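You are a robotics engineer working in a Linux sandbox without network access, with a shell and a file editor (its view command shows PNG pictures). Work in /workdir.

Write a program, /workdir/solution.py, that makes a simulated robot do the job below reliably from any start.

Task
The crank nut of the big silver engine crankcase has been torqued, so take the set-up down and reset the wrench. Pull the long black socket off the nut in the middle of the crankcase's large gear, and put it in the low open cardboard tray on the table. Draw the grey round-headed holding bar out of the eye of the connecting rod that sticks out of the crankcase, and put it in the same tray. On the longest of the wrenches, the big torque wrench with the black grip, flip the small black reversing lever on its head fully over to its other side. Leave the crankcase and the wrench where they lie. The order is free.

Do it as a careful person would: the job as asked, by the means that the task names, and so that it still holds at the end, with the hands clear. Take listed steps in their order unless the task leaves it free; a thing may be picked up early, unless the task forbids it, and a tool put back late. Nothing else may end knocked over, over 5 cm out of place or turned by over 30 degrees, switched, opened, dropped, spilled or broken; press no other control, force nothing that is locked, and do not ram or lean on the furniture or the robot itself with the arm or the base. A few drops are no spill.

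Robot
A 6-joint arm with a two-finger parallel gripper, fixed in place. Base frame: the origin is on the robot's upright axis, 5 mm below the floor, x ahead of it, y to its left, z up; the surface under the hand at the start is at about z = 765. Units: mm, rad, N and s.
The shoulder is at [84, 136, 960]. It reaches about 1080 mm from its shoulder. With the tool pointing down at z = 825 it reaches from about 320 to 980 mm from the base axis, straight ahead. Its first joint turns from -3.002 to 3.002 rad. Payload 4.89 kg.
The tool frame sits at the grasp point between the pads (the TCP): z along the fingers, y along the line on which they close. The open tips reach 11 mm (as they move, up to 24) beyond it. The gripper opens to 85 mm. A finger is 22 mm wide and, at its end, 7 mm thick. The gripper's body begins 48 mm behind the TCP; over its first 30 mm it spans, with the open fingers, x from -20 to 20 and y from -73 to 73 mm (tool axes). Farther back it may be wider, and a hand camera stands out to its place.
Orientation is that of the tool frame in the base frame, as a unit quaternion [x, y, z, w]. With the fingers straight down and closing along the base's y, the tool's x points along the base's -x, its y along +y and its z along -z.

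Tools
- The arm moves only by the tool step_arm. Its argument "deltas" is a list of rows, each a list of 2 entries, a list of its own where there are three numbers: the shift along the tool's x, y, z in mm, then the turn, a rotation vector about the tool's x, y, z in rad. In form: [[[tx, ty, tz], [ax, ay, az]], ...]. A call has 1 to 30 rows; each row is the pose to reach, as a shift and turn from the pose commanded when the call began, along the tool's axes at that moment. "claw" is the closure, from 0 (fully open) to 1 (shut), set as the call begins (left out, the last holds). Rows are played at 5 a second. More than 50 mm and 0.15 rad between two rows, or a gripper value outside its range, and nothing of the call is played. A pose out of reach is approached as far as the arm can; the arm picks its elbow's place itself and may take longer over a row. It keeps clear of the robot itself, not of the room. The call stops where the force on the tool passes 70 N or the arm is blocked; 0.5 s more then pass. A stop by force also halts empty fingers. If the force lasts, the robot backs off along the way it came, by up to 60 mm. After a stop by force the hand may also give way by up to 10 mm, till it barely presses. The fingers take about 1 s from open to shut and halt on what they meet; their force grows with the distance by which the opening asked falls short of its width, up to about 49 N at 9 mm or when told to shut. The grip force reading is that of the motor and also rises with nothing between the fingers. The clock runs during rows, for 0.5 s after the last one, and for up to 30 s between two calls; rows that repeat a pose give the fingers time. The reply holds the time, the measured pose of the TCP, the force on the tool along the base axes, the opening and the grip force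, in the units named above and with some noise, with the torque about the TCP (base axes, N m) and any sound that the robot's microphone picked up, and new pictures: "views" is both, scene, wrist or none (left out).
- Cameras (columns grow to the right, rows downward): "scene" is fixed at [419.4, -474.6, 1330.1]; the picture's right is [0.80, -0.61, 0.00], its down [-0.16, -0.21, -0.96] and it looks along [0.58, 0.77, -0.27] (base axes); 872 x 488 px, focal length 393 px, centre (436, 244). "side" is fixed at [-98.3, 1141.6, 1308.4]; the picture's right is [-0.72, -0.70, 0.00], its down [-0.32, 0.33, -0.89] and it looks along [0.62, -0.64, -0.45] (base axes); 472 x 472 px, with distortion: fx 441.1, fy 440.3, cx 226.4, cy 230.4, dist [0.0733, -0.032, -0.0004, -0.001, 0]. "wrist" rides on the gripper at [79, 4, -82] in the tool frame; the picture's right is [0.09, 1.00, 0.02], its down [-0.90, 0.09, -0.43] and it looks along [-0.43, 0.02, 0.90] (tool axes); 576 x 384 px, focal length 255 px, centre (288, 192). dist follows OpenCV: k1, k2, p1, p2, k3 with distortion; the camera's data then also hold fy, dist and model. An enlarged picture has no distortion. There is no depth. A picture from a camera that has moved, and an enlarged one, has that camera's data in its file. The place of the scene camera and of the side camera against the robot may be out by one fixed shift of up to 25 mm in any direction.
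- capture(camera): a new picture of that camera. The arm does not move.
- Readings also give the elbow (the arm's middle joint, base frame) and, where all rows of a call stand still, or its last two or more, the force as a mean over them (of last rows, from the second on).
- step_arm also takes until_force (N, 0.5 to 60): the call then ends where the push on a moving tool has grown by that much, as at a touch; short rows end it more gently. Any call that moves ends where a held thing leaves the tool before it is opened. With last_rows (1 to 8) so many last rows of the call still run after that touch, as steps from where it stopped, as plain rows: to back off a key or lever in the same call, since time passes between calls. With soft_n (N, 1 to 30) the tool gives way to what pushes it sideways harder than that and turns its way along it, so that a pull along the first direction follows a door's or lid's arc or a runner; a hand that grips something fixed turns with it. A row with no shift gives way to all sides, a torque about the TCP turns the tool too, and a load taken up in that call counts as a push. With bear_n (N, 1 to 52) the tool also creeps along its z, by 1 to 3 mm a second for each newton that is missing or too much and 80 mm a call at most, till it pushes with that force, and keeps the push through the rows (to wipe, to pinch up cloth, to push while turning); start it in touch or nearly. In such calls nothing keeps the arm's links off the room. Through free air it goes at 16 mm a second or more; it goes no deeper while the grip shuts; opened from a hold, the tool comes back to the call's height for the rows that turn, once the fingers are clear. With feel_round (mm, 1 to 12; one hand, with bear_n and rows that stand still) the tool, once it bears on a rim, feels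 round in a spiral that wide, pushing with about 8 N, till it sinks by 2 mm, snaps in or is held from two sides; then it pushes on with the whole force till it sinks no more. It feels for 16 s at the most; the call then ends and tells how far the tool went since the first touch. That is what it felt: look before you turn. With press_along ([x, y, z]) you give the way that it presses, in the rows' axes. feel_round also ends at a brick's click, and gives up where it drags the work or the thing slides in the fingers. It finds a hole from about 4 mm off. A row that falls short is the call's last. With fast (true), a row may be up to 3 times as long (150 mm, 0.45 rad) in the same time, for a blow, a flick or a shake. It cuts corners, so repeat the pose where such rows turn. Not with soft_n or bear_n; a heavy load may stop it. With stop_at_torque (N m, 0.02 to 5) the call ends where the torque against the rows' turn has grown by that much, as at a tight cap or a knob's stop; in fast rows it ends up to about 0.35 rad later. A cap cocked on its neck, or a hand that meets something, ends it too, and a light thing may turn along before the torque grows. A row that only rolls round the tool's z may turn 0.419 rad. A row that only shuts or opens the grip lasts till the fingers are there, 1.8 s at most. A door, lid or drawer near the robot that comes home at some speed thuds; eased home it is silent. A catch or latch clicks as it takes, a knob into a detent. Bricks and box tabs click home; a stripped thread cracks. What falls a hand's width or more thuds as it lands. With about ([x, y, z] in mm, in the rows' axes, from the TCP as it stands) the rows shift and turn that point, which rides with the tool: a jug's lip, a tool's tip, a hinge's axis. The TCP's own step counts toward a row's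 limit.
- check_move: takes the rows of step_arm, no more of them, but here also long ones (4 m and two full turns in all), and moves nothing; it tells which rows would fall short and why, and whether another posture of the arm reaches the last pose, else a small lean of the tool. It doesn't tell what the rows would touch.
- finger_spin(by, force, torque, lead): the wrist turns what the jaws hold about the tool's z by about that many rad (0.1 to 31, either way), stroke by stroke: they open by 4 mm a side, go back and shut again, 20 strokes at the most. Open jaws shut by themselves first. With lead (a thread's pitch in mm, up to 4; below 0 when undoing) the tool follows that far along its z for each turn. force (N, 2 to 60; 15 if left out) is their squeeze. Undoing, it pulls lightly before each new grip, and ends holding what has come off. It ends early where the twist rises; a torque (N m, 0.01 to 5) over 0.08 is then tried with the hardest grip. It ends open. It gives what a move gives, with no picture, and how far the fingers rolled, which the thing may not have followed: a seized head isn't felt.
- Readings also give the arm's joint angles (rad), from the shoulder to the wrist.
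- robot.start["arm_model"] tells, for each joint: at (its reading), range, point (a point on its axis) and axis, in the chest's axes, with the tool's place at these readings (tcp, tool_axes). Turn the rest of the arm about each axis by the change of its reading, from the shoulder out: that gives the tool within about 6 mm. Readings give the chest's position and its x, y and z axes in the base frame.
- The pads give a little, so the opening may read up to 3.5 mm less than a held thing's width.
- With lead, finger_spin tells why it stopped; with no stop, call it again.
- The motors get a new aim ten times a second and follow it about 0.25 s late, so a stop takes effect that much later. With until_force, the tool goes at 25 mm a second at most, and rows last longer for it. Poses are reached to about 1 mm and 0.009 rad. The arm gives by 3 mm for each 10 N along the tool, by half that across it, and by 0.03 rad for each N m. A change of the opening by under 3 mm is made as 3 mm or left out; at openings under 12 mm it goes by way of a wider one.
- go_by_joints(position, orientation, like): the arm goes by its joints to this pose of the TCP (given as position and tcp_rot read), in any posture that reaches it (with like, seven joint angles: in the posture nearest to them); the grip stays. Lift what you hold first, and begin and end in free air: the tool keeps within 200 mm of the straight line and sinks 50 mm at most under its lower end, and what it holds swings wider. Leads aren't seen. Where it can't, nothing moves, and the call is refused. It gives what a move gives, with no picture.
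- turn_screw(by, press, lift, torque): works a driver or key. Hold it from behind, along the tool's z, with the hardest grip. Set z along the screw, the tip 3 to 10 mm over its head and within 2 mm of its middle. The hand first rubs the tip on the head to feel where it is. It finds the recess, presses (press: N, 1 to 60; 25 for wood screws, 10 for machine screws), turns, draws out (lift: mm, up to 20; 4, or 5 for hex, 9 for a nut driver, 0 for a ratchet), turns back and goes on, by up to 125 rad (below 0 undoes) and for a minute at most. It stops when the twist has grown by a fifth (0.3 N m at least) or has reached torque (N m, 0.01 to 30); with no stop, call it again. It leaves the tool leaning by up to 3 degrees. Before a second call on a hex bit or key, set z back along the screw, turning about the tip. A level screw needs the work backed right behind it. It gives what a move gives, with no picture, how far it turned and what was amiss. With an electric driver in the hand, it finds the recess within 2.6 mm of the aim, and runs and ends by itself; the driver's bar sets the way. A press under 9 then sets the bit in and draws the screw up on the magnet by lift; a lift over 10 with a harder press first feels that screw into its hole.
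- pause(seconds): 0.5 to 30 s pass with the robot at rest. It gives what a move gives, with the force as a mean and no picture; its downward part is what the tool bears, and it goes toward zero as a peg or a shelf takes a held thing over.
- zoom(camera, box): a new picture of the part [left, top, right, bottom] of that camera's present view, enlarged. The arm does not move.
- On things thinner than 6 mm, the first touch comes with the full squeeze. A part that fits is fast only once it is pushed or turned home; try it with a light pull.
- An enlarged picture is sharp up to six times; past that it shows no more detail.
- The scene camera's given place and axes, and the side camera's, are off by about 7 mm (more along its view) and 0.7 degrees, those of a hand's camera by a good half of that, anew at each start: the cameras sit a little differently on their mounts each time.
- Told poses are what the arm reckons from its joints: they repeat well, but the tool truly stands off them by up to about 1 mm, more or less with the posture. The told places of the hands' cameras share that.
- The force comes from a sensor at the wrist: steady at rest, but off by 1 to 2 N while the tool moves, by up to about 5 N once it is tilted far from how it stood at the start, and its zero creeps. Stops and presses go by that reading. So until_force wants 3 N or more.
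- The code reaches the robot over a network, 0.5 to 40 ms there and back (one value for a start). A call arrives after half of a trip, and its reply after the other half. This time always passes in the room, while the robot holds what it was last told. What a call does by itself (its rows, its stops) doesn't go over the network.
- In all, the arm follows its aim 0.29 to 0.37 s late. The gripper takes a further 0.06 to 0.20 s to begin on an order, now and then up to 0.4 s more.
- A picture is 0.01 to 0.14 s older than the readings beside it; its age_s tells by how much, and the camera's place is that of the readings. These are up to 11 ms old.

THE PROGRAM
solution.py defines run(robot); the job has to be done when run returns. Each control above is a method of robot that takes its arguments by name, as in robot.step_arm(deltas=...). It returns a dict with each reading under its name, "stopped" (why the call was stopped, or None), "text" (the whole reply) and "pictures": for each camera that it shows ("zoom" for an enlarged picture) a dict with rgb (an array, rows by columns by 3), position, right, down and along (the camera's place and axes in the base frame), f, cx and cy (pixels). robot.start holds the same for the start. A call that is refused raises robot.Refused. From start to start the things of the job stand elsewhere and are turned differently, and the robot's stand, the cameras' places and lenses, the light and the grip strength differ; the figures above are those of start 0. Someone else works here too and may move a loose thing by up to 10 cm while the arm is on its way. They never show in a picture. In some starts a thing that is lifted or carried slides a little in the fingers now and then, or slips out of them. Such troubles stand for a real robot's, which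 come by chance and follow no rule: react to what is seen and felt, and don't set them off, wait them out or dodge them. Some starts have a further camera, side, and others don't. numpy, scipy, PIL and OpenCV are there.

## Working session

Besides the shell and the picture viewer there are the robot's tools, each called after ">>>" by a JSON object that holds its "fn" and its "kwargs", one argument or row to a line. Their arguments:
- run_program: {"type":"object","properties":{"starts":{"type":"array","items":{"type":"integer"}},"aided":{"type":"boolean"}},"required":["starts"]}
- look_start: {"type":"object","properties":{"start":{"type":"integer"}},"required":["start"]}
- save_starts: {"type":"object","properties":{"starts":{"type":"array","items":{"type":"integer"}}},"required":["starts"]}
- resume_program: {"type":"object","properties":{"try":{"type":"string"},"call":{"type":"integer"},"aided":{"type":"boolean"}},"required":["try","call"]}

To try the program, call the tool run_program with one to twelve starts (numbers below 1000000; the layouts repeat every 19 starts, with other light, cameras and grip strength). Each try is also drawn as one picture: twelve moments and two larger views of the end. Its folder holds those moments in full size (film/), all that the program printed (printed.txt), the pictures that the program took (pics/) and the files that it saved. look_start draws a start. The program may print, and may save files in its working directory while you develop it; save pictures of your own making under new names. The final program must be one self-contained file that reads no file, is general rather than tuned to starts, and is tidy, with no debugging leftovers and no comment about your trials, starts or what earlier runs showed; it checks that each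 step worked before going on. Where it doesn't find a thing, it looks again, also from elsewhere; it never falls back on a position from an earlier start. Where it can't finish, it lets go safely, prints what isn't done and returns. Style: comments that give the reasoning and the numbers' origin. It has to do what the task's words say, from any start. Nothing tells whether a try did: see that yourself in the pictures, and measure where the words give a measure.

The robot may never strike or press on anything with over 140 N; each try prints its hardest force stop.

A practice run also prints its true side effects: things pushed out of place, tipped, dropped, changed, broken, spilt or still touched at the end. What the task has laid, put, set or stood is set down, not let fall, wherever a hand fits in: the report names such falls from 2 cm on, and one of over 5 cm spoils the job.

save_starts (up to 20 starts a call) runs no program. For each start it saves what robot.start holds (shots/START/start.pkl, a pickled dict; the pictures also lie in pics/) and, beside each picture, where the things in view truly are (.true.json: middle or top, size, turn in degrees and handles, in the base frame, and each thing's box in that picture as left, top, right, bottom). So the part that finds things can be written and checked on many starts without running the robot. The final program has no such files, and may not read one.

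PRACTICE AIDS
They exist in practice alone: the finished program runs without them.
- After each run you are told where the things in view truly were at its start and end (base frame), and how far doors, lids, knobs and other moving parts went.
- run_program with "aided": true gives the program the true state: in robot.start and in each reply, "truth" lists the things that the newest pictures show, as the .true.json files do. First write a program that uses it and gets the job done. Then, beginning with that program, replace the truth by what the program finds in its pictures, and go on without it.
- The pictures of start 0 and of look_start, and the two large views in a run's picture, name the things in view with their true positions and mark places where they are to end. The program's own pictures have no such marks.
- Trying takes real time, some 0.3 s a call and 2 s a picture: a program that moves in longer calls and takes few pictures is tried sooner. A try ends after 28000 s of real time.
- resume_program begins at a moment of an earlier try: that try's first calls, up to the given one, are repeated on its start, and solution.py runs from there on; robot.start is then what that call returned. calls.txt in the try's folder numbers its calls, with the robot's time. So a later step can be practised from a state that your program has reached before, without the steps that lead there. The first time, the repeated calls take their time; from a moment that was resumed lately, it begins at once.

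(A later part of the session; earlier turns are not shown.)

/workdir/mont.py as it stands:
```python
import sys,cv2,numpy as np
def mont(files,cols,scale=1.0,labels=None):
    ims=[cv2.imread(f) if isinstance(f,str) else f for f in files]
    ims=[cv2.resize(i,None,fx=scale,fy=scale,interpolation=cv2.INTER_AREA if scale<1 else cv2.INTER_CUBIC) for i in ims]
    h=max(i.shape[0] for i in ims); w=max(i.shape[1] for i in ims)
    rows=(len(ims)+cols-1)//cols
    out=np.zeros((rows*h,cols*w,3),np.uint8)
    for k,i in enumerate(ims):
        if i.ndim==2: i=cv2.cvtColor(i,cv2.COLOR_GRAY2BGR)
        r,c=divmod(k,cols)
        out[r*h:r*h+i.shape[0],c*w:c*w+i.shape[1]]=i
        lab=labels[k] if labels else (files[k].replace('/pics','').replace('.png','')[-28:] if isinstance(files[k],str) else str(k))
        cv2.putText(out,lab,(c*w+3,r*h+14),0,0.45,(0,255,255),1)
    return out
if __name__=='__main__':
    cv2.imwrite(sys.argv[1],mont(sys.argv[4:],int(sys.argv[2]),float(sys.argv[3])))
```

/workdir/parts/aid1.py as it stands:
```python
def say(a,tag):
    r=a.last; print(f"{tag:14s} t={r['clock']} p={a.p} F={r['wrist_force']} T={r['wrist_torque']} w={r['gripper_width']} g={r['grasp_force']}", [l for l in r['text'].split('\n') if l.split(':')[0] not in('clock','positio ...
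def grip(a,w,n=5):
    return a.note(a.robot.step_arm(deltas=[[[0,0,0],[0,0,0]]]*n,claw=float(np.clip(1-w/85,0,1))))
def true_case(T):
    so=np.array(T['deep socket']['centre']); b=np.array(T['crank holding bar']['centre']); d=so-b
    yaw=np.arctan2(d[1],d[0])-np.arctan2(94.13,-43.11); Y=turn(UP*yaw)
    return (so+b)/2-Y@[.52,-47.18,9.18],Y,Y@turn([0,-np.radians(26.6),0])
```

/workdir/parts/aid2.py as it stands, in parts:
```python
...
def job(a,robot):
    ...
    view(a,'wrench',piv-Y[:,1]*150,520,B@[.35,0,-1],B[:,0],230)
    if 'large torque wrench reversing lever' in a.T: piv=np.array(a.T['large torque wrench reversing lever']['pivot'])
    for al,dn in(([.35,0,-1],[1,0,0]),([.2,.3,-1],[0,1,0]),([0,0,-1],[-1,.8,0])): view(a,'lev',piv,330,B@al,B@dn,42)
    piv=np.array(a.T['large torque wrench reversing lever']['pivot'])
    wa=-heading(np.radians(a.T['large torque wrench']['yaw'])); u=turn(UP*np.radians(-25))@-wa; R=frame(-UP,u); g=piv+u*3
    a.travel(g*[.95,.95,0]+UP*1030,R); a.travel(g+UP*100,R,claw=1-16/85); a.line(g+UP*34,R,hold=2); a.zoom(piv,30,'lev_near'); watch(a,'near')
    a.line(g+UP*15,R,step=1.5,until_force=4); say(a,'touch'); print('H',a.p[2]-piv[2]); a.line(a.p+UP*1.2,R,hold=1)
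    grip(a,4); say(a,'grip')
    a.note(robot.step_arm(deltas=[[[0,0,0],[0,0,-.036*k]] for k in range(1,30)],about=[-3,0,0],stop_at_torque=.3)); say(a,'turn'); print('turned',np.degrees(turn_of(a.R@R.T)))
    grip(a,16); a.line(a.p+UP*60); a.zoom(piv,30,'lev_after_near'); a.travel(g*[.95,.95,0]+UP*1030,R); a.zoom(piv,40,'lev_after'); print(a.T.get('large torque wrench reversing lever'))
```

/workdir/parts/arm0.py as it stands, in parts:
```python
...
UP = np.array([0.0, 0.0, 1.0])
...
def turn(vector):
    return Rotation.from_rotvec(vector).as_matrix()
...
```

```bash
cd /workdir; for s in 4 6; do echo == $s; grep -v "^STOP stopped" runs/006_start$s/log.txt | tail -9 | cut -c1-260; done; grep -h "^turn " runs/006_*/log.txt | cut -c40-250;  grep -H "MOVED.*\(tray\|wrench\|crankcase\)\|no view\|unreach\|out of reach" runs/006_*/log.txt | cut -c1-200; for s in 1 2 3 4 5 6 7 8 9; do grep "^H\|^turned" runs/006_start$s/log.txt | cut -c1-30 | awk '{printf "%s ", ($1=="H")? sprintf("%.1f",$2):$0}'; grep "^grip" runs/006_start$s/log.txt | grep -o "w=.* g=[0-9.]*" | tr '\n' ' '; echo; done
```

```text
== 4
arc            t=89.7 p=[412.9 734.5 805.2] F=[-0.1, -0.2, 2.1] T=[0.22, -0.11, 0.03] w=20.8 g=20.4 ["stopped in row 23: the force on the tool changed by as much as was asked; the commanded pose now lies on the row's line, as far along as the tool got"]
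H 37.200000000000045
MOVED done crank holding bar ([441.0, 788.0, 888.0], -28.0, 39) ([430.0, 767.0, 782.0], -28.0, 82) tcp [ 414.   672.1 1129.8]
touch          t=119.6 p=[742.3 492.  811.9] F=[-0.2, 0.0, 1.2] T=[-0.01, 0.01, 0.02] w=15.6 g=0.0 ["stopped in row 10: the force on the tool changed by as much as was asked; the commanded pose now lies on the row's line, as far along as the tool got"]
H 23.899999999999977
grip           t=122.6 p=[742.3 491.9 813. ] F=[0.2, 0.2, 1.0] T=[0.0, -0.03, 0.07] w=6.8 g=29.6 ['mean force: [-0.05, -0.06, 0.95]']
turn           t=129.8 p=[744.4 490.8 812.7] F=[0.0, 0.3, 0.6] T=[0.02, 0.03, -0.06] w=7.2 g=29.4 ['heard: click']
turned [-0.2   0.18 59.55]
{'name': 'large torque wrench reversing lever', 'centre': [745.0, 487.0, 791.0], 'moves': 'turns', 'axis': [0.01, 0.01, 1.0], 'pivot': [744.0, 494.0, 788.0], 'now': 50.0, 'shut_open': [0.0, 50.0]}
== 6
arc            t=96.3 p=[536.2 572.8 798. ] F=[-0.7, -0.1, 0.4] T=[0.22, -0.17, 0.04] w=20.8 g=20.1 ["stopped in row 23: the force on the tool changed by as much as was asked; the commanded pose now lies on the row's line, as far along as the tool got"]
H 34.0
MOVED done crank holding bar ([562.0, 624.0, 888.0], -28.0, 42) ([552.0, 603.0, 779.0], -28.0, 82) tcp [ 485.8  565.1 1129.9]
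touch          t=127.6 p=[823.7 339.5 808. ] F=[0.0, -0.3, 0.3] T=[0.05, -0.04, 0.02] w=15.6 g=0.0 ["stopped in row 11: the force on the tool changed by as much as was asked; the commanded pose now lies on the row's line, as far along as the tool got"]
H 24.0
grip           t=131.0 p=[823.5 339.6 808.9] F=[0.5, 0.4, -0.6] T=[-0.25, 0.15, 0.02] w=6.8 g=30.9 ['mean force: [-0.27, -0.03, -0.36]']
turn           t=137.5 p=[826.2 337.3 809. ] F=[-0.3, 0.1, -0.6] T=[-0.12, -0.05, -0.15] w=7.2 g=30.6 ['heard: click']
turned [ 0.16  0.3  59.46]
{'name': 'large torque wrench reversing lever', 'centre': [826.0, 334.0, 786.0], 'moves': 'turns', 'axis': [0.01, 0.01, 1.0], 'pivot': [826.0, 341.0, 784.0], 'now': 50.0, 'shut_open': [0.0, 50.0]}
16.8] F=[0.0, -0.6, -0.1] T=[0.11, 0.02, 0.02] w=6.9 g=26.2 ['heard: click', 'stopped in row 27: the torque grew by the amount asked; the commanded pose is now the measured one']
  811.9] F=[0.5, 0.3, -0.4] T=[0.09, 0.03, -0.26] w=7.1 g=28.1 ['heard: click', 'stopped in row 27: the torque grew by the amount asked; the commanded pose is now the measured one']
04.7] F=[0.1, -0.6, -0.3] T=[0.08, 0.06, 0.0] w=6.7 g=31.0 ['heard: click', 'stopped in row 27: the torque grew by the amount asked; the commanded pose is now the measured one']
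12.7] F=[0.0, 0.3, 0.6] T=[0.02, 0.03, -0.06] w=7.2 g=29.4 ['heard: click']
  805.7] F=[-0.2, 0.2, 0.2] T=[0.0, 0.04, 0.01] w=6.8 g=65.4 ['heard: click', 'stopped in row 27: the torque grew by the amount asked; the commanded pose is now the measured one']
09. ] F=[-0.3, 0.1, -0.6] T=[-0.12, -0.05, -0.15] w=7.2 g=30.6 ['heard: click']
10.8] F=[-0.2, -0.1, -0.2] T=[0.07, -0.13, -0.16] w=7.1 g=20.5 ['heard: click', 'stopped in row 27: the torque grew by the amount asked; the commanded pose is now the measured one']
00.5] F=[-1.8, -1.7, 0.1] T=[0.13, 0.03, -0.21] w=7.2 g=21.5 ['heard: click', 'stopped in row 27: the torque grew by the amount asked; the commanded pose is now the measured one']
04.9] F=[-1.2, -0.3, 1.0] T=[0.03, -0.07, 0.02] w=6.8 g=83.1 ['heard: click', 'stopped in row 27: the torque grew by the amount asked; the commanded pose is now the measured one']
runs/006_start2/log.txt:STOP None ["out of reach, approached as far as the arm can: row 12 (row 12: the arm would meet the robot's body; short by 8.0 mm and 0.052 rad)"]
runs/006_start2/log.txt:STOP None ["out of reach, approached as far as the arm can: row 19 (row 19: the arm would meet the robot's body; short by 17.0 mm and 0.017 rad)"]
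runs/006_start2/log.txt:STOP None ["out of reach, approached as far as the arm can: row 1 (row 1: the arm would meet the robot's body; short by 18.0 mm and 0.017 rad)"]
60.3 88.2 34.4 24.3 turned [-0.11  0.71 50.89] w=35.6 g=73.1 w=20.7 g=72.8 w=6.9 g=25.4 
59.7 88.3 33.4 23.9 turned [-0.11  0.05 50.33] w=35.6 g=75.6 w=20.8 g=79.9 w=6.8 g=28.2 
59.3 93.8 32.7 24.7 turned [-0.07 -0.15 50.84] w=35.5 g=93.1 w=20.7 g=93.2 w=6.7 g=30.6 
59.7 95.2 37.2 23.9 turned [-0.2   0.18 59.55] w=35.6 g=33.1 w=21.6 g=32.8 w=6.8 g=29.6 
59.5 92.6 35.0 23.7 turned [ 0.13  0.11 50.01] w=35.6 g=73.5 w=20.8 g=74.1 w=6.8 g=65.7 
60.0 88.3 34.0 24.0 turned [ 0.16  0.3  59.46] w=35.6 g=90.1 w=21.2 g=89.5 w=6.8 g=30.9 
61.5 88.5 32.9 24.7 turned [-0.2   0.56 50.4 ] w=35.7 g=34.6 w=20.7 g=35.0 w=6.8 g=20.5 
59.5 88.7 33.8 23.6 turned [ 0.11  0.41 51.2 ] w=35.6 g=24.2 w=21.6 g=24.9 w=7.2 g=22.6 
59.7 96.9 35.3 24.0 turned [ 0.08  0.52 50.7 ] w=35.6 g=93.5 w=21.3 g=93.9 w=6.8 g=82.6 
```

```bash
cd /workdir && head -5 runs/006_start2/log.txt | cut -c1-100; sed -i 's/-.036\*k\]\] for k in range(1,30)\],about=\[-3,0,0\],stop_at_torque=.3/-.0312*k]] for k in range(1,30)],about=[-3,0,0],stop_at_torque=.4/' parts/aid2.py solution.py; grep -c 0312 solution.py; python3 - <<'E'
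import pickle,numpy as np
D=pickle.load(open('runs/006_start2/data.pkl','rb'))
for p in D['shots'][:4]: print(p['tag'],p['tcp'])
E
```

```text
STOP None ["out of reach, approached as far as the arm can: row 12 (row 12: the arm would meet the r
grip           t=39.2 p=[ 248.7 -762.8  982.2] F=[-3.1, -1.4, 1.1] T=[0.14, 0.03, -0.04] w=35.6 g=75
pull           t=41.3 p=[ 254.2 -753.1 1004.4] F=[-0.7, -1.2, -1.5] T=[0.15, -0.09, 0.0] w=35.6 g=74
off            t=42.7 p=[ 274.5 -713.3 1093. ] F=[0.1, -1.3, -1.4] T=[0.18, -0.01, -0.06] w=35.6 g=7
carried        t=46.3 p=[ 617.5 -450.5 1129.8] F=[0.2, 0.1, -3.3] T=[-0.02, -0.03, -0.01] w=35.6 g=7
1
survey [ 122.2 -512.1 1311. ]
survey [ 395.1 -379.1 1333.1]
case [ 280.2 -726.2 1115.3]
case [ 277.3 -716.  1115.1]
```

>>> {"fn": "run_program", "kwargs": {
  "starts": [10,11,12,13,14,15,16,17,18,19],
  "aided": true
}}

```text
start 10: the program ran to its end; ended at 140 s after 79 calls; force stops 0; side effects: none; picture: runs/007_start10/film.png
truly, at the start (base frame, mm): deep socket middle [748.0, -444.0, 953.0], turned -153.0 degrees; card tray top [745.0, 108.0, 756.0], turned -134.0 degrees; crank holding bar middle [674.0, -517.0, 891.0], turned -157.0 degrees; large torque wrench reversing lever middle [870.0, -282.0, 779.0], turned to -0.0 degrees (shut 0.0, open 50.0)
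truly, at the end (base frame, mm): deep socket middle [733.0, 161.0, 796.0], turned -73.0 degrees; card tray top [745.0, 108.0, 756.0], turned -134.0 degrees; crank holding bar middle [770.0, 90.0, 771.0], turned -44.0 degrees; large torque wrench reversing lever middle [871.0, -288.0, 779.0], turned to 50.0 degrees (shut 0.0, open 50.0); crank nut middle [754.0, -460.0, 923.0], turned -153.0 degrees; large starter gear middle [756.0, -466.0, 909.0], turned to 0.0 degrees (shut 0.0, open 360.0); small idler gear middle [815.0, -491.0, 929.0], turned to -0.0 degrees (shut 0.0, open 360.0); large torque wrench square drive middle [900.0, -275.0, 784.0], turned to -0.0 degrees (shut 0.0, open 360.0); engine crankcase middle [899.0, -419.0, 846.0], turned -153.0 degrees; large torque wrench middle [757.0, -325.0, 767.0], turned -161.0 degrees; crankshaft middle [763.0, -485.0, 868.0], turned to -0.2 degrees (shut 0.0, open 360.0); small torque wrench setting grip middle [854.0, -169.0, 769.0], turned to 0.0 degrees (shut 0.0, open 270.0); bubble wrap middle [963.0, -265.0, 756.0]; connecting rod middle [705.0, -503.0, 869.0], turned to -12.3 degrees (shut 0.0, open 360.0); small torque wrench middle [998.0, -217.0, 770.0], turned 161.0 degrees; taper punch middle [983.0, -181.0, 759.0], turned 71.0 degrees
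truly, parts that move: large torque wrench reversing lever turns from 0 (shut) to 50 (open) degrees: -0 at the start, -0 to 50 on the way, 50 at the end; large starter gear turns from 0 (shut) to 360 (open) degrees: 0 at the start, 0 to 0 on the way, 0 at the end; small idler gear turns from 0 (shut) to 360 (open) degrees: -0 at the start, -0 to -0 on the way, -0 at the end; crankshaft turns from 0 (shut) to 360 (open) degrees: -0.2 at the start, -0.2 to -0.2 on the way, -0.2 at the end; connecting rod turns from 0 (shut) to 360 (open) degrees: -12.3 at the start, -12.3 to -12.2 on the way, -12.3 at the end; cam chain turns from -100 (shut) to 100 (open) degrees: -1.5 at the start, -1.5 to -1.5 on the way, -1.5 at the end; chain tensioner guide turns from 0 (shut) to 12 (open) degrees: -0 at the start, -0 to -0 on the way, -0 at the end; cam chain turns from -100 (shut) to 100 (open) degrees: 1.4 at the start, 1.4 to 1.4 on the way, 1.4 at the end

start 11: the program ran to its end; ended at 141 s after 78 calls; force stops 0; side effects: none; picture: runs/007_start11/film.png
truly, at the start (base frame, mm): deep socket middle [849.0, 193.0, 961.0], turned -112.0 degrees; card tray top [633.0, 715.0, 764.0], turned 1.0 degrees; crank holding bar middle [840.0, 90.0, 899.0], turned -115.0 degrees; large torque wrench reversing lever middle [833.0, 395.0, 787.0], turned to -0.0 degrees (shut 0.0, open 50.0); measuring jug middle [495.0, 438.0, 833.0], turned 60.0 degrees
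truly, at the end (base frame, mm): deep socket middle [587.0, 744.0, 803.0], turned -30.0 degrees; card tray top [633.0, 715.0, 764.0], turned 1.0 degrees; crank holding bar middle [663.0, 719.0, 779.0], turned 1.0 degrees; large torque wrench reversing lever middle [837.0, 392.0, 787.0], turned to 50.0 degrees (shut 0.0, open 50.0); crank nut middle [863.0, 185.0, 930.0], turned -112.0 degrees; large starter gear middle [869.0, 182.0, 916.0], turned to 0.0 degrees (shut 0.0, open 360.0); small idler gear middle [930.0, 201.0, 937.0], turned to -0.0 degrees (shut 0.0, open 360.0); large torque wrench square drive middle [851.0, 421.0, 791.0], turned to 0.0 degrees (shut 0.0, open 360.0); engine crankcase middle [945.0, 311.0, 853.0], turned -112.0 degrees; large torque wrench middle [774.0, 291.0, 775.0], turned -121.0 degrees; crankshaft middle [887.0, 172.0, 876.0], turned to -0.2 degrees (shut 0.0, open 360.0); small torque wrench setting grip middle [747.0, 470.0, 777.0], turned to 0.0 degrees (shut 0.0, open 270.0); bubble wrap middle [892.0, 470.0, 763.0]; connecting rod middle [854.0, 120.0, 877.0], turned to -12.3 degrees (shut 0.0, open 360.0); small torque wrench middle [886.0, 528.0, 777.0], turned -157.0 degrees; taper punch middle [851.0, 545.0, 767.0], turned 112.0 degrees
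truly, parts that move: large torque wrench reversing lever turns from 0 (shut) to 50 (open) degrees: -0 at the start, -0 to 50 on the way, 50 at the end; large starter gear turns from 0 (shut) to 360 (open) degrees: 0 at the start, 0 to 0 on the way, 0 at the end; small idler gear turns from 0 (shut) to 360 (open) degrees: -0 at the start, -0 to -0 on the way, -0 at the end; crankshaft turns from 0 (shut) to 360 (open) degrees: -0.2 at the start, -0.2 to -0.2 on the way, -0.2 at the end; connecting rod turns from 0 (shut) to 360 (open) degrees: -12.3 at the start, -12.3 to -12.3 on the way, -12.3 at the end; cam chain turns from -100 (shut) to 100 (open) degrees: -1.5 at the start, -1.5 to -1.5 on the way, -1.5 at the end; chain tensioner guide turns from 0 (shut) to 12 (open) degrees: -0 at the start, -0 to -0 on the way, -0 at the end; cam chain turns from -100 (shut) to 100 (open) degrees: 1.4 at the start, 1.4 to 1.4 on the way, 1.4 at the end

start 12: the program ran to its end; ended at 137 s after 78 calls; force stops 0; side effects: none; picture: runs/007_start12/film.png
truly, at the start (base frame, mm): deep socket middle [612.0, 604.0, 954.0], turned -67.0 degrees; card tray top [49.0, 680.0, 758.0], turned -96.0 degrees; crank holding bar middle [679.0, 525.0, 892.0], turned -70.0 degrees; large torque wrench reversing lever middle [457.0, 735.0, 780.0], turned to -0.0 degrees (shut 0.0, open 50.0); large torque wrench setting grip middle [550.0, 385.0, 772.0], turned to 0.0 degrees (shut 0.0, open 270.0)
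truly, at the end (base frame, mm): deep socket middle [96.0, 706.0, 797.0], turned 10.0 degrees; card tray top [49.0, 680.0, 758.0], turned -96.0 degrees; crank holding bar middle [19.0, 687.0, 772.0], turned -6.0 degrees; large torque wrench reversing lever middle [464.0, 737.0, 780.0], turned to 50.0 degrees (shut 0.0, open 50.0); crank nut middle [628.0, 608.0, 924.0], turned -67.0 degrees; large starter gear middle [634.0, 610.0, 910.0], turned to 0.0 degrees (shut 0.0, open 360.0); small idler gear middle [663.0, 667.0, 930.0], turned to -0.0 degrees (shut 0.0, open 360.0); large torque wrench square drive middle [452.0, 766.0, 785.0], turned to -0.0 degrees (shut 0.0, open 360.0); engine crankcase middle [596.0, 756.0, 847.0], turned -67.0 degrees; large torque wrench middle [493.0, 621.0, 768.0], turned -75.0 degrees; small torque wrench setting grip middle [344.0, 727.0, 770.0], turned to 0.0 degrees (shut 0.0, open 270.0); crankshaft middle [654.0, 616.0, 869.0], turned to -0.2 degrees (shut 0.0, open 360.0); bubble wrap middle [446.0, 830.0, 757.0]; small torque wrench middle [401.0, 867.0, 771.0], turned -112.0 degrees; connecting rod middle [667.0, 556.0, 870.0], turned to -12.3 degrees (shut 0.0, open 360.0); taper punch middle [365.0, 855.0, 760.0], turned 157.0 degrees
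truly, parts that move: large torque wrench reversing lever turns from 0 (shut) to 50 (open) degrees: -0 at the start, -0 to 50 on the way, 50 at the end; large torque wrench setting grip turns from 0 (shut) to 270 (open) degrees: 0 at the start, 0 to 0 on the way, 0 at the end; large starter gear turns from 0 (shut) to 360 (open) degrees: 0 at the start, 0 to 0 on the way, 0 at the end; small idler gear turns from 0 (shut) to 360 (open) degrees: -0 at the start, -0 to -0 on the way, -0 at the end; crankshaft turns from 0 (shut) to 360 (open) degrees: -0.2 at the start, -0.2 to -0.2 on the way, -0.2 at the end; connecting rod turns from 0 (shut) to 360 (open) degrees: -12.3 at the start, -12.3 to -12.3 on the way, -12.3 at the end; cam chain turns from -100 (shut) to 100 (open) degrees: -1.5 at the start, -1.5 to -1.5 on the way, -1.5 at the end; cam chain turns from -100 (shut) to 100 (open) degrees: 1.4 at the start, 1.4 to 1.4 on the way, 1.4 at the end

start 13: the program ran to its end; ended at 137 s after 78 calls; force stops 0; side effects: none; picture: runs/007_start13/film.png
truly, at the start (base frame, mm): deep socket middle [586.0, 650.0, 963.0], turned -69.0 degrees; card tray top [116.0, 578.0, 767.0], turned 38.0 degrees; crank holding bar middle [650.0, 568.0, 901.0], turned -73.0 degrees; large torque wrench reversing lever middle [437.0, 788.0, 789.0], turned to -0.0 degrees (shut 0.0, open 50.0); lid middle [398.0, 413.0, 978.0], turned 157.0 degrees; motor oil bottle middle [398.0, 413.0, 874.0], turned 157.0 degrees; large starter gear middle [609.0, 655.0, 919.0], turned to 0.0 degrees (shut 0.0, open 360.0)
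truly, at the end (base frame, mm): deep socket middle [62.0, 575.0, 806.0], turned 3.0 degrees; card tray top [116.0, 578.0, 767.0], turned 38.0 degrees; crank holding bar middle [136.0, 602.0, 781.0], turned 38.0 degrees; large torque wrench reversing lever middle [443.0, 789.0, 789.0], turned to 50.0 degrees (shut 0.0, open 50.0); crank nut middle [602.0, 654.0, 933.0], turned -69.0 degrees; large starter gear middle [609.0, 655.0, 919.0], turned to 0.0 degrees (shut 0.0, open 360.0); small idler gear middle [640.0, 711.0, 939.0], turned to -0.0 degrees (shut 0.0, open 360.0); large torque wrench square drive middle [434.0, 819.0, 794.0], turned to -0.0 degrees (shut 0.0, open 360.0); engine crankcase middle [577.0, 802.0, 856.0], turned -69.0 degrees; large torque wrench middle [465.0, 671.0, 777.0], turned -78.0 degrees; small torque wrench setting grip middle [323.0, 784.0, 779.0], turned to 0.0 degrees (shut 0.0, open 270.0); crankshaft middle [628.0, 660.0, 878.0], turned to -0.2 degrees (shut 0.0, open 360.0); bubble wrap middle [430.0, 883.0, 766.0]; connecting rod middle [639.0, 600.0, 879.0], turned to -12.3 degrees (shut 0.0, open 360.0); small torque wrench middle [386.0, 922.0, 780.0], turned -115.0 degrees; taper punch middle [349.0, 911.0, 769.0], turned 155.0 degrees
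truly, parts that move: large torque wrench reversing lever turns from 0 (shut) to 50 (open) degrees: -0 at the start, -0 to 50 on the way, 50 at the end; large starter gear turns from 0 (shut) to 360 (open) degrees: 0 at the start, 0 to 0 on the way, 0 at the end; small idler gear turns from 0 (shut) to 360 (open) degrees: -0 at the start, -0 to -0 on the way, -0 at the end; crankshaft turns from 0 (shut) to 360 (open) degrees: -0.2 at the start, -0.2 to -0.2 on the way, -0.2 at the end; connecting rod turns from 0 (shut) to 360 (open) degrees: -12.3 at the start, -12.3 to -12.1 on the way, -12.3 at the end; chain tensioner guide turns from 0 (shut) to 12 (open) degrees: -0 at the start, -0 to -0 on the way, -0 at the end; cam chain turns from -100 (shut) to 100 (open) degrees: -5.5 at the start, -5.6 to -5.5 on the way, -5.6 at the end; cam chain turns from -100 (shut) to 100 (open) degrees: -3.1 at the start, -3.1 to -3.1 on the way, -3.1 at the end

start 14: the program ran to its end; ended at 144 s after 80 calls; force stops 0; side effects: none; picture: runs/007_start14/film.png
truly, at the start (base frame, mm): deep socket middle [842.0, 96.0, 961.0], turned -114.0 degrees; card tray top [521.0, 724.0, 764.0], turned -65.0 degrees; crank holding bar middle [830.0, -6.0, 899.0], turned -117.0 degrees; hand guard bracket middle [548.0, 446.0, 811.0], turned 25.0 degrees; small torque wrench setting grip middle [749.0, 377.0, 777.0], turned to 0.0 degrees (shut 0.0, open 270.0)
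truly, at the end (base frame, mm): deep socket middle [568.0, 696.0, 803.0], turned -24.0 degrees; card tray top [521.0, 724.0, 764.0], turned -65.0 degrees; crank holding bar middle [511.0, 753.0, 779.0], turned -65.0 degrees; large torque wrench reversing lever middle [838.0, 296.0, 787.0], turned to 50.0 degrees (shut 0.0, open 50.0); crank nut middle [856.0, 88.0, 930.0], turned -114.0 degrees; large starter gear middle [862.0, 85.0, 916.0], turned to 0.0 degrees (shut 0.0, open 360.0); small idler gear middle [923.0, 102.0, 937.0], turned to -0.0 degrees (shut 0.0, open 360.0); large torque wrench square drive middle [852.0, 324.0, 791.0], turned to -0.0 degrees (shut 0.0, open 360.0); engine crankcase middle [942.0, 211.0, 853.0], turned -114.0 degrees; large torque wrench middle [773.0, 196.0, 775.0], turned -122.0 degrees; small torque wrench setting grip middle [749.0, 377.0, 777.0], turned to 0.0 degrees (shut 0.0, open 270.0); crankshaft middle [879.0, 74.0, 876.0], turned to -0.2 degrees (shut 0.0, open 360.0); bubble wrap middle [895.0, 372.0, 764.0]; connecting rod middle [844.0, 24.0, 877.0], turned to -12.3 degrees (shut 0.0, open 360.0); small torque wrench middle [891.0, 430.0, 777.0], turned -159.0 degrees; taper punch middle [857.0, 449.0, 767.0], turned 110.0 degrees
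truly, parts that move: small torque wrench setting grip turns from 0 (shut) to 270 (open) degrees: 0 at the start, 0 to 0 on the way, 0 at the end; large starter gear turns from 0 (shut) to 360 (open) degrees: 0 at the start, 0 to 0 on the way, 0 at the end; small idler gear turns from 0 (shut) to 360 (open) degrees: -0 at the start, -0 to -0 on the way, -0 at the end; crankshaft turns from 0 (shut) to 360 (open) degrees: -0.2 at the start, -0.2 to -0.2 on the way, -0.2 at the end; connecting rod turns from 0 (shut) to 360 (open) degrees: -12.3 at the start, -12.3 to -12.3 on the way, -12.3 at the end; cam chain turns from -100 (shut) to 100 (open) degrees: -1.5 at the start, -1.5 to -1.5 on the way, -1.5 at the end; chain tensioner guide turns from 0 (shut) to 12 (open) degrees: -0 at the start, -0 to -0 on the way, -0 at the end; cam chain turns from -100 (shut) to 100 (open) degrees: 1.4 at the start, 1.4 to 1.4 on the way, 1.4 at the end

start 15: the program ran to its end; ended at 145 s after 80 calls; force stops 0; side effects: none; picture: runs/007_start15/film.png
truly, at the start (base frame, mm): deep socket middle [861.0, 68.0, 966.0], turned -106.0 degrees; card tray top [556.0, 658.0, 769.0], turned -120.0 degrees; crank holding bar middle [862.0, -36.0, 904.0], turned -110.0 degrees; large torque wrench setting grip middle [673.0, -61.0, 784.0], turned to 0.0 degrees (shut 0.0, open 270.0)
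truly, at the end (base frame, mm): deep socket middle [530.0, 705.0, 808.0], turned -5.0 degrees; card tray top [556.0, 659.0, 769.0], turned -120.0 degrees; crank holding bar middle [582.0, 644.0, 784.0], turned -30.0 degrees; large torque wrench reversing lever middle [832.0, 265.0, 792.0], turned to 50.0 degrees (shut 0.0, open 50.0); crank nut middle [876.0, 61.0, 936.0], turned -107.0 degrees; large torque wrench square drive middle [843.0, 294.0, 797.0], turned to 0.0 degrees (shut 0.0, open 360.0); large starter gear middle [882.0, 58.0, 922.0], turned to 0.0 degrees (shut 0.0, open 360.0); small idler gear middle [941.0, 83.0, 942.0], turned to -0.0 degrees (shut 0.0, open 360.0); engine crankcase middle [946.0, 194.0, 859.0], turned -106.0 degrees; large torque wrench middle [778.0, 158.0, 780.0], turned -115.0 degrees; small torque wrench setting grip middle [733.0, 334.0, 782.0], turned to 0.0 degrees (shut 0.0, open 270.0); crankshaft middle [901.0, 50.0, 881.0], turned to -0.2 degrees (shut 0.0, open 360.0); bubble wrap middle [878.0, 347.0, 769.0]; small torque wrench middle [867.0, 405.0, 783.0], turned -152.0 degrees; connecting rod middle [873.0, -4.0, 882.0], turned to -12.3 degrees (shut 0.0, open 360.0); taper punch middle [831.0, 419.0, 773.0], turned 118.0 degrees
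truly, parts that move: large torque wrench setting grip turns from 0 (shut) to 270 (open) degrees: 0 at the start, 0 to 0 on the way, 0 at the end; large starter gear turns from 0 (shut) to 360 (open) degrees: 0 at the start, 0 to 0 on the way, 0 at the end; small idler gear turns from 0 (shut) to 360 (open) degrees: -0 at the start, -0 to -0 on the way, -0 at the end; crankshaft turns from 0 (shut) to 360 (open) degrees: -0.2 at the start, -0.2 to -0.2 on the way, -0.2 at the end; connecting rod turns from 0 (shut) to 360 (open) degrees: -12.3 at the start, -12.3 to -12.3 on the way, -12.3 at the end; cam chain turns from -100 (shut) to 100 (open) degrees: -1.5 at the start, -1.5 to -1.5 on the way, -1.5 at the end; chain tensioner guide turns from 0 (shut) to 12 (open) degrees: -0 at the start, -0 to -0 on the way, -0 at the end; cam chain turns from -100 (shut) to 100 (open) degrees: 1.4 at the start, 1.4 to 1.4 on the way, 1.4 at the end

start 16: the program ran to its end; ended at 145 s after 79 calls; force stops 0; side effects: none; picture: runs/007_start16/film.png
truly, at the start (base frame, mm): deep socket middle [770.0, 274.0, 959.0], turned -106.0 degrees; card tray top [396.0, 764.0, 763.0], turned -172.0 degrees; crank holding bar middle [772.0, 170.0, 897.0], turned -109.0 degrees; large torque wrench reversing lever middle [733.0, 473.0, 785.0], turned to -0.0 degrees (shut 0.0, open 50.0); large torque wrench setting grip middle [584.0, 143.0, 777.0], turned to 0.0 degrees (shut 0.0, open 270.0); connecting rod middle [783.0, 202.0, 875.0], turned to -12.3 degrees (shut 0.0, open 360.0); large starter gear middle [791.0, 265.0, 915.0], turned to 0.0 degrees (shut 0.0, open 360.0); cam chain middle [740.0, 171.0, 807.0], turned to -3.1 degrees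 (shut -100.0, open 100.0); cam chain middle [761.0, 170.0, 817.0], turned to -5.5 degrees (shut -100.0, open 100.0); cam chain middle [785.0, 168.0, 828.0], turned to 1.4 degrees (shut -100.0, open 100.0); crankshaft middle [810.0, 257.0, 875.0], turned to -0.2 degrees (shut 0.0, open 360.0); chain tensioner guide middle [836.0, 120.0, 873.0], turned to -0.0 degrees (shut 0.0, open 12.0); cam chain middle [811.0, 166.0, 841.0], turned to -1.5 degrees (shut -100.0, open 100.0); small idler gear middle [849.0, 290.0, 935.0], turned to -0.0 degrees (shut 0.0, open 360.0); measuring jug middle [403.0, 427.0, 831.0], turned 143.0 degrees
truly, at the end (base frame, mm): deep socket middle [348.0, 786.0, 802.0], turned -15.0 degrees; card tray top [396.0, 764.0, 763.0], turned -172.0 degrees; crank holding bar middle [425.0, 774.0, 777.0], turned 8.0 degrees; large torque wrench reversing lever middle [739.0, 471.0, 785.0], turned to 50.0 degrees (shut 0.0, open 50.0); crank nut middle [785.0, 267.0, 929.0], turned -106.0 degrees; large starter gear middle [791.0, 265.0, 915.0], turned to 0.0 degrees (shut 0.0, open 360.0); small idler gear middle [849.0, 290.0, 935.0], turned to -0.0 degrees (shut 0.0, open 360.0); large torque wrench square drive middle [749.0, 500.0, 790.0], turned to -0.0 degrees (shut 0.0, open 360.0); engine crankcase middle [854.0, 401.0, 852.0], turned -106.0 degrees; large torque wrench middle [686.0, 363.0, 773.0], turned -115.0 degrees; crankshaft middle [810.0, 257.0, 875.0], turned to -0.2 degrees (shut 0.0, open 360.0); small torque wrench setting grip middle [640.0, 539.0, 776.0], turned to 0.0 degrees (shut 0.0, open 270.0); bubble wrap middle [784.0, 553.0, 762.0]; connecting rod middle [783.0, 202.0, 875.0], turned to -12.3 degrees (shut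 0.0, open 360.0); small torque wrench middle [772.0, 611.0, 776.0], turned -151.0 degrees; taper punch middle [736.0, 624.0, 765.0], turned 118.0 degrees
truly, parts that move: large torque wrench reversing lever turns from 0 (shut) to 50 (open) degrees: -0 at the start, -0 to 50 on the way, 50 at the end; large torque wrench setting grip turns from 0 (shut) to 270 (open) degrees: 0 at the start, 0 to 0 on the way, 0 at the end; connecting rod turns from 0 (shut) to 360 (open) degrees: -12.3 at the start, -12.3 to -12.3 on the way, -12.3 at the end; large starter gear turns from 0 (shut) to 360 (open) degrees: 0 at the start, 0 to 0 on the way, 0 at the end; cam chain turns from -100 (shut) to 100 (open) degrees: -3.1 at the start, -3.1 to -3.1 on the way, -3.1 at the end; cam chain turns from -100 (shut) to 100 (open) degrees: -5.5 at the start, -5.6 to -5.5 on the way, -5.6 at the end; cam chain turns from -100 (shut) to 100 (open) degrees: 1.4 at the start, 1.4 to 1.4 on the way, 1.4 at the end; crankshaft turns from 0 (shut) to 360 (open) degrees: -0.2 at the start, -0.2 to -0.2 on the way, -0.2 at the end

start 17: the program ran to its end; ended at 139 s after 78 calls; force stops 0; side effects: none; picture: runs/007_start17/film.png
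truly, at the start (base frame, mm): deep socket middle [809.0, 109.0, 954.0], turned -113.0 degrees; card tray top [475.0, 551.0, 758.0], turned -62.0 degrees; crank holding bar middle [799.0, 6.0, 892.0], turned -116.0 degrees; hand guard bracket middle [396.0, 316.0, 804.0], turned -46.0 degrees
truly, at the end (base frame, mm): deep socket middle [523.0, 525.0, 797.0], turned -28.0 degrees; card tray top [475.0, 551.0, 758.0], turned -62.0 degrees; crank holding bar middle [466.0, 579.0, 773.0], turned -62.0 degrees; large torque wrench reversing lever middle [800.0, 308.0, 780.0], turned to 50.0 degrees (shut 0.0, open 50.0); crank nut middle [823.0, 101.0, 924.0], turned -113.0 degrees; large starter gear middle [829.0, 97.0, 910.0], turned to 0.0 degrees (shut 0.0, open 360.0); small idler gear middle [890.0, 116.0, 931.0], turned to -0.0 degrees (shut 0.0, open 360.0); large torque wrench square drive middle [813.0, 337.0, 785.0], turned to -0.0 degrees (shut 0.0, open 360.0); engine crankcase middle [907.0, 226.0, 847.0], turned -112.0 degrees; large torque wrench middle [737.0, 207.0, 768.0], turned -120.0 degrees; crankshaft middle [847.0, 87.0, 870.0], turned to -0.2 degrees (shut 0.0, open 360.0); small torque wrench setting grip middle [710.0, 387.0, 771.0], turned to 0.0 degrees (shut 0.0, open 270.0); bubble wrap middle [856.0, 385.0, 757.0]; connecting rod middle [814.0, 36.0, 871.0], turned to -12.3 degrees (shut 0.0, open 360.0); small torque wrench middle [851.0, 443.0, 771.0], turned -158.0 degrees; taper punch middle [816.0, 461.0, 761.0], turned 112.0 degrees
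truly, parts that move: large starter gear turns from 0 (shut) to 360 (open) degrees: 0 at the start, 0 to 0 on the way, 0 at the end; small idler gear turns from 0 (shut) to 360 (open) degrees: -0 at the start, -0 to -0 on the way, -0 at the end; crankshaft turns from 0 (shut) to 360 (open) degrees: -0.2 at the start, -0.2 to -0.2 on the way, -0.2 at the end; connecting rod turns from 0 (shut) to 360 (open) degrees: -12.3 at the start, -12.3 to -12.2 on the way, -12.3 at the end; cam chain turns from -100 (shut) to 100 (open) degrees: -1.5 at the start, -1.5 to -1.5 on the way, -1.5 at the end; chain tensioner guide turns from 0 (shut) to 12 (open) degrees: -0 at the start, -0 to -0 on the way, -0 at the end; cam chain turns from -100 (shut) to 100 (open) degrees: 1.4 at the start, 1.4 to 1.4 on the way, 1.4 at the end; cam chain turns from -100 (shut) to 100 (open) degrees: -5.5 at the start, -5.6 to -5.5 on the way, -5.6 at the end

start 18: the program ran to its end; ended at 145 s after 79 calls; force stops 0; side effects: none; picture: runs/007_start18/film.png
truly, at the start (base frame, mm): deep socket middle [758.0, 240.0, 952.0], turned -105.0 degrees; card tray top [368.0, 790.0, 755.0], turned -173.0 degrees; crank holding bar middle [762.0, 137.0, 890.0], turned -108.0 degrees
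truly, at the end (base frame, mm): deep socket middle [318.0, 812.0, 794.0], turned -1.0 degrees; card tray top [368.0, 790.0, 755.0], turned -173.0 degrees; crank holding bar middle [398.0, 799.0, 770.0], turned 7.0 degrees; large torque wrench reversing lever middle [723.0, 437.0, 778.0], turned to 50.0 degrees (shut 0.0, open 50.0); crank nut middle [773.0, 234.0, 922.0], turned -105.0 degrees; large starter gear middle [780.0, 231.0, 908.0], turned to 0.0 degrees (shut 0.0, open 360.0); small idler gear middle [837.0, 258.0, 928.0], turned to -0.0 degrees (shut 0.0, open 360.0); large torque wrench square drive middle [733.0, 466.0, 783.0], turned to -0.0 degrees (shut 0.0, open 360.0); engine crankcase middle [840.0, 369.0, 845.0], turned -105.0 degrees; large torque wrench middle [672.0, 328.0, 766.0], turned -114.0 degrees; crankshaft middle [798.0, 224.0, 867.0], turned to -0.2 degrees (shut 0.0, open 360.0); small torque wrench setting grip middle [623.0, 503.0, 768.0], turned to 0.0 degrees (shut 0.0, open 270.0); bubble wrap middle [768.0, 520.0, 755.0]; connecting rod middle [772.0, 169.0, 868.0], turned to -12.3 degrees (shut 0.0, open 360.0); small torque wrench middle [755.0, 578.0, 769.0], turned -150.0 degrees; taper punch middle [719.0, 590.0, 758.0], turned 119.0 degrees
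truly, parts that move: large starter gear turns from 0 (shut) to 360 (open) degrees: 0 at the start, 0 to 0 on the way, 0 at the end; small idler gear turns from 0 (shut) to 360 (open) degrees: -0 at the start, -0 to -0 on the way, -0 at the end; crankshaft turns from 0 (shut) to 360 (open) degrees: -0.2 at the start, -0.2 to -0.2 on the way, -0.2 at the end; connecting rod turns from 0 (shut) to 360 (open) degrees: -12.3 at the start, -12.3 to -12.3 on the way, -12.3 at the end; cam chain turns from -100 (shut) to 100 (open) degrees: -1.5 at the start, -1.5 to -1.5 on the way, -1.5 at the end; chain tensioner guide turns from 0 (shut) to 12 (open) degrees: -0 at the start, -0 to -0 on the way, -0 at the end; cam chain turns from -100 (shut) to 100 (open) degrees: 1.4 at the start, 1.4 to 1.4 on the way, 1.4 at the end; cam chain turns from -100 (shut) to 100 (open) degrees: -5.5 at the start, -5.6 to -5.5 on the way, -5.6 at the end

start 19: the program ran to its end; ended at 144 s after 79 calls; force stops 0; side effects: none; picture: runs/007_start19/film.png
truly, at the start (base frame, mm): deep socket middle [805.0, 268.0, 965.0], turned -105.0 degrees; card tray top [453.0, 805.0, 769.0], turned 134.0 degrees; crank holding bar middle [808.0, 165.0, 903.0], turned -109.0 degrees; measuring jug middle [420.0, 438.0, 837.0], turned -67.0 degrees
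truly, at the end (base frame, mm): deep socket middle [505.0, 793.0, 808.0], turned -17.0 degrees; card tray top [453.0, 805.0, 769.0], turned 134.0 degrees; crank holding bar middle [432.0, 827.0, 783.0], turned -46.0 degrees; large torque wrench reversing lever middle [772.0, 466.0, 791.0], turned to 50.0 degrees (shut 0.0, open 50.0); crank nut middle [820.0, 262.0, 935.0], turned -105.0 degrees; large starter gear middle [826.0, 260.0, 921.0], turned to 0.0 degrees (shut 0.0, open 360.0); small idler gear middle [884.0, 286.0, 942.0], turned to -0.0 degrees (shut 0.0, open 360.0); large torque wrench square drive middle [782.0, 495.0, 796.0], turned to -0.0 degrees (shut 0.0, open 360.0); engine crankcase middle [888.0, 397.0, 858.0], turned -105.0 degrees; large torque wrench middle [723.0, 356.0, 779.0], turned -113.0 degrees; small torque wrench setting grip middle [672.0, 532.0, 782.0], turned to 0.0 degrees (shut 0.0, open 270.0); crankshaft middle [845.0, 252.0, 881.0], turned to -0.2 degrees (shut 0.0, open 360.0); bubble wrap middle [817.0, 548.0, 768.0]; connecting rod middle [818.0, 197.0, 882.0], turned to -12.3 degrees (shut 0.0, open 360.0); small torque wrench middle [805.0, 606.0, 782.0], turned -151.0 degrees; taper punch middle [768.0, 619.0, 772.0], turned 119.0 degrees
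truly, parts that move: large starter gear turns from 0 (shut) to 360 (open) degrees: 0 at the start, 0 to 0 on the way, 0 at the end; small idler gear turns from 0 (shut) to 360 (open) degrees: -0 at the start, -0 to -0 on the way, -0 at the end; crankshaft turns from 0 (shut) to 360 (open) degrees: -0.2 at the start, -0.2 to -0.2 on the way, -0.2 at the end; connecting rod turns from 0 (shut) to 360 (open) degrees: -12.3 at the start, -12.3 to -12.2 on the way, -12.3 at the end; cam chain turns from -100 (shut) to 100 (open) degrees: -1.5 at the start, -1.5 to -1.5 on the way, -1.5 at the end; chain tensioner guide turns from 0 (shut) to 12 (open) degrees: -0 at the start, -0 to -0 on the way, -0 at the end; cam chain turns from -100 (shut) to 100 (open) degrees: 1.4 at the start, 1.4 to 1.4 on the way, 1.4 at the end; cam chain turns from -100 (shut) to 100 (open) degrees: -5.5 at the start, -5.6 to -5.5 on the way, -5.6 at the end
```

```bash
cd /workdir
grep -H "MOVED.*\(tray\|wrench\|crankcase\)\|no view\|unreach\|out of reach\|thud" runs/007_*/log.txt | grep -v "after.*lever" | cut -c1-200;  for s in 10 11 12 13 14 15 16 17 18 19; do grep "^H\|^turned" runs/007_start$s/log.txt | cut -c1-30 | awk '{printf "%s ", ($1=="H")? sprintf("%.1f",$2):$0}'; grep "^grip" runs/007_start$s/log.txt | grep -o "w=.* g=[0-9.]*" | tr '\n' ' '; echo; done
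cat > data.py <<'E'
import sys; sys.path.insert(0,'parts')
import pickle,glob,numpy as np,cv2
from arm0 import turn,turn_of,unit,heading,frame,UP
from mont import mont
def true_case(T):
    so=np.array(T['deep socket']['centre']); b=np.array(T['crank holding bar']['centre']); d=so-b
    yaw=np.arctan2(d[1],d[0])-np.arctan2(94.13,-43.11); Y=turn(UP*yaw)
    return (so+b)/2-Y@[.52,-47.18,9.18],yaw
def load(pat='runs/00[67]_start*'):
    from scipy.optimize import least_squares
    m=pickle.load(open('geo.pkl','rb')); out={}
    for d in sorted(glob.glob(pat),key=lambda d:int(d.split('start')[1])):
        D=pickle.load(open(d+'/data.pkl','rb')); T0={}
        for tr in [p['truth'] for p in D['shots'] if p['tag'] in('survey','case')]+[D['start']['truth']]:
            for t in tr or []: T0[t['name']]=t
        O,yaw=true_case(T0)
        obs={k:np.array(T0[k[0]][k[1]]) for k in m if k[0] in T0 and k[1]!='axis'}
        x=least_squares(lambda p:np.concatenate([turn(UP*p[3])@m[k]+p[:3]-v for k,v in obs.items()]),np.r_[O,yaw]).x
        D['O'],D['yaw'],D['T0']=x[:3],x[3],T0; D['Y']=turn(UP*x[3]); D['G']=D['Y']@turn([0,-np.radians(26.6),0]); D['table']=x[2]-160.3
        D['by']={}
        for p in D['shots']: D['by'].setdefault(p['tag'],[]).append(p)
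        out[int(d.split('start')[1])]=D
    return out
E
python3 - <<'E'
from data import *
A=load()
cv2.imwrite('v/a.jpg',mont([D['by']['survey'][1]['rgb'][...,::-1] for D in A.values()],5,.68,[str(s) for s in A]))
from collections import defaultdict
N=defaultdict(list)
for s,D in A.items():
    tr=D['T']['card tray']; Ry=turn(UP*np.radians(tr['yaw']))
    for n,t in D['T'].items():
        if 'foot_top_z' in t and t['foot_top_z'][1]-D['table']>60 and t['foot_top_z'][0]-D['table']<3 and n not in('engine crankcase','iced tea bottle'):
            q=np.abs((np.array(t['centre'])-tr['top'])@Ry)[:2]-np.array(tr['size'])/2
            N[n,tuple(np.round(t['size'],-1).astype(int).tolist())].append(f"{s}:{((t['centre']-D['O'])@D['Y'])[:2].astype(int).tolist()} gap{np.linalg.norm(np.maximum(q,0)):.0f}")
for k,v in N.items(): print(k,*v[:6])
print([D['T'].get('low cardboard tray',{}).get('size') for D in A.values()])
E
```

```text
runs/007_start11/log.txt:unreachable [663.   715.52 929.  ]
60.5 88.0 34.3 24.3 turned [ 0.13  0.23 51.56] w=35.6 g=61.3 w=20.9 g=62.0 w=6.8 g=21.8 
59.4 88.9 34.0 25.0 turned [-0.15  0.08 51.38] w=35.6 g=48.6 w=20.8 g=49.5 w=7.2 g=18.1 
60.3 88.7 33.5 25.7 turned [-0.04  0.43 51.46] w=35.5 g=90.5 w=21.6 g=91.1 w=7.2 g=31.4 
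59.7 87.8 33.0 24.5 turned [ 0.11  0.24 50.9 ] w=35.6 g=38.1 w=21.1 g=38.9 w=6.8 g=19.6 
59.9 89.6 35.9 24.2 turned [-0.02 -0.37 51.35] w=35.7 g=33.9 w=21.1 g=33.6 w=6.8 g=20.0 
67.3 92.8 33.6 24.6 turned [ 0.   0.  50.4] w=35.5 g=35.7 w=20.8 g=35.7 w=6.7 g=20.9 
58.4 87.8 33.1 22.7 turned [ 0.07  0.15 50.65] w=35.6 g=45.4 w=20.8 g=46.1 w=6.8 g=40.7 
59.7 88.1 34.1 23.5 turned [-0.03  0.49 51.06] w=35.6 g=29.8 w=20.9 g=30.2 w=6.8 g=27.0 
60.6 88.0 34.6 24.0 turned [-0.18 -0.19 50.78] w=35.6 g=28.6 w=21.2 g=28.8 w=6.8 g=25.4 
59.2 95.3 35.3 23.7 turned [ 0.37  0.01 51.51] w=35.6 g=43.0 w=20.7 g=42.7 w=6.9 g=21.1 
('hand guard bracket', (40, 60, 100)) 2:[-425, -108] gap241 17:[-482, -26] gap106
('oil can', (190, 80, 190)) 2:[-575, 550] gap222 15:[-732, 655] gap172
('parts cleaner can', (70, 70, 180)) 2:[-221, 492] gap229 4:[-222, 492] gap198 6:[-222, 492] gap259 7:[-222, 492] gap254 9:[-222, 492] gap218 10:[-223, 492] gap320
('funnel', (140, 120, 120)) 5:[-412, 21] gap234 6:[-430, -29] gap173 9:[-416, 102] gap188 10:[-394, 499] gap212
('paint can', (150, 150, 160)) 6:[-667, 517] gap169 9:[-710, 650] gap172 15:[-476, 63] gap260 17:[-379, 606] gap300
('coolant tank', (70, 70, 210)) 6:[-462, 577] gap213
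('motor oil bottle', (120, 60, 220)) 8:[-291, -250] gap222 11:[-713, 581] gap218 13:[-258, -186] gap197 18:[-445, 616] gap175
('measuring jug', (170, 120, 140)) 11:[-449, 41] gap177 13:[-583, 365] gap225 14:[-368, 607] gap229 16:[-418, -4] gap227 17:[-595, 557] gap204 19:[-441, 7] gap235
('assembly lube bottle', (40, 40, 90)) 11:[-587, 162] gap115 12:[-489, -42] gap147 18:[-210, -150] gap529 19:[-716, 563] gap147
('hand guard bracket', (40, 50, 100)) 14:[-453, 146] gap175
[[175.0, 213.0, 48.0], [179.0, 219.0, 49.0], [186.0, 227.0, 51.0], [180.0, 220.0, 50.0], [178.0, 217.0, 49.0], [187.0, 229.0, 52.0], [180.0, 220.0, 50.0], [179.0, 219.0, 49.0], [177.0, 216.0, 49.0], [183.0, 224.0, 51.0], [181.0, 221.0, 50.0], [186.0, 227.0, 51.0], [185.0, 226.0, 51.0], [184.0, 225.0, 51.0], [179.0, 218.0, 49.0], [183.0, 223.0, 50.0], [188.0, 229.0, 52.0], [175.0, 214.0, 48.0], [177.0, 216.0, 49.0]]
```

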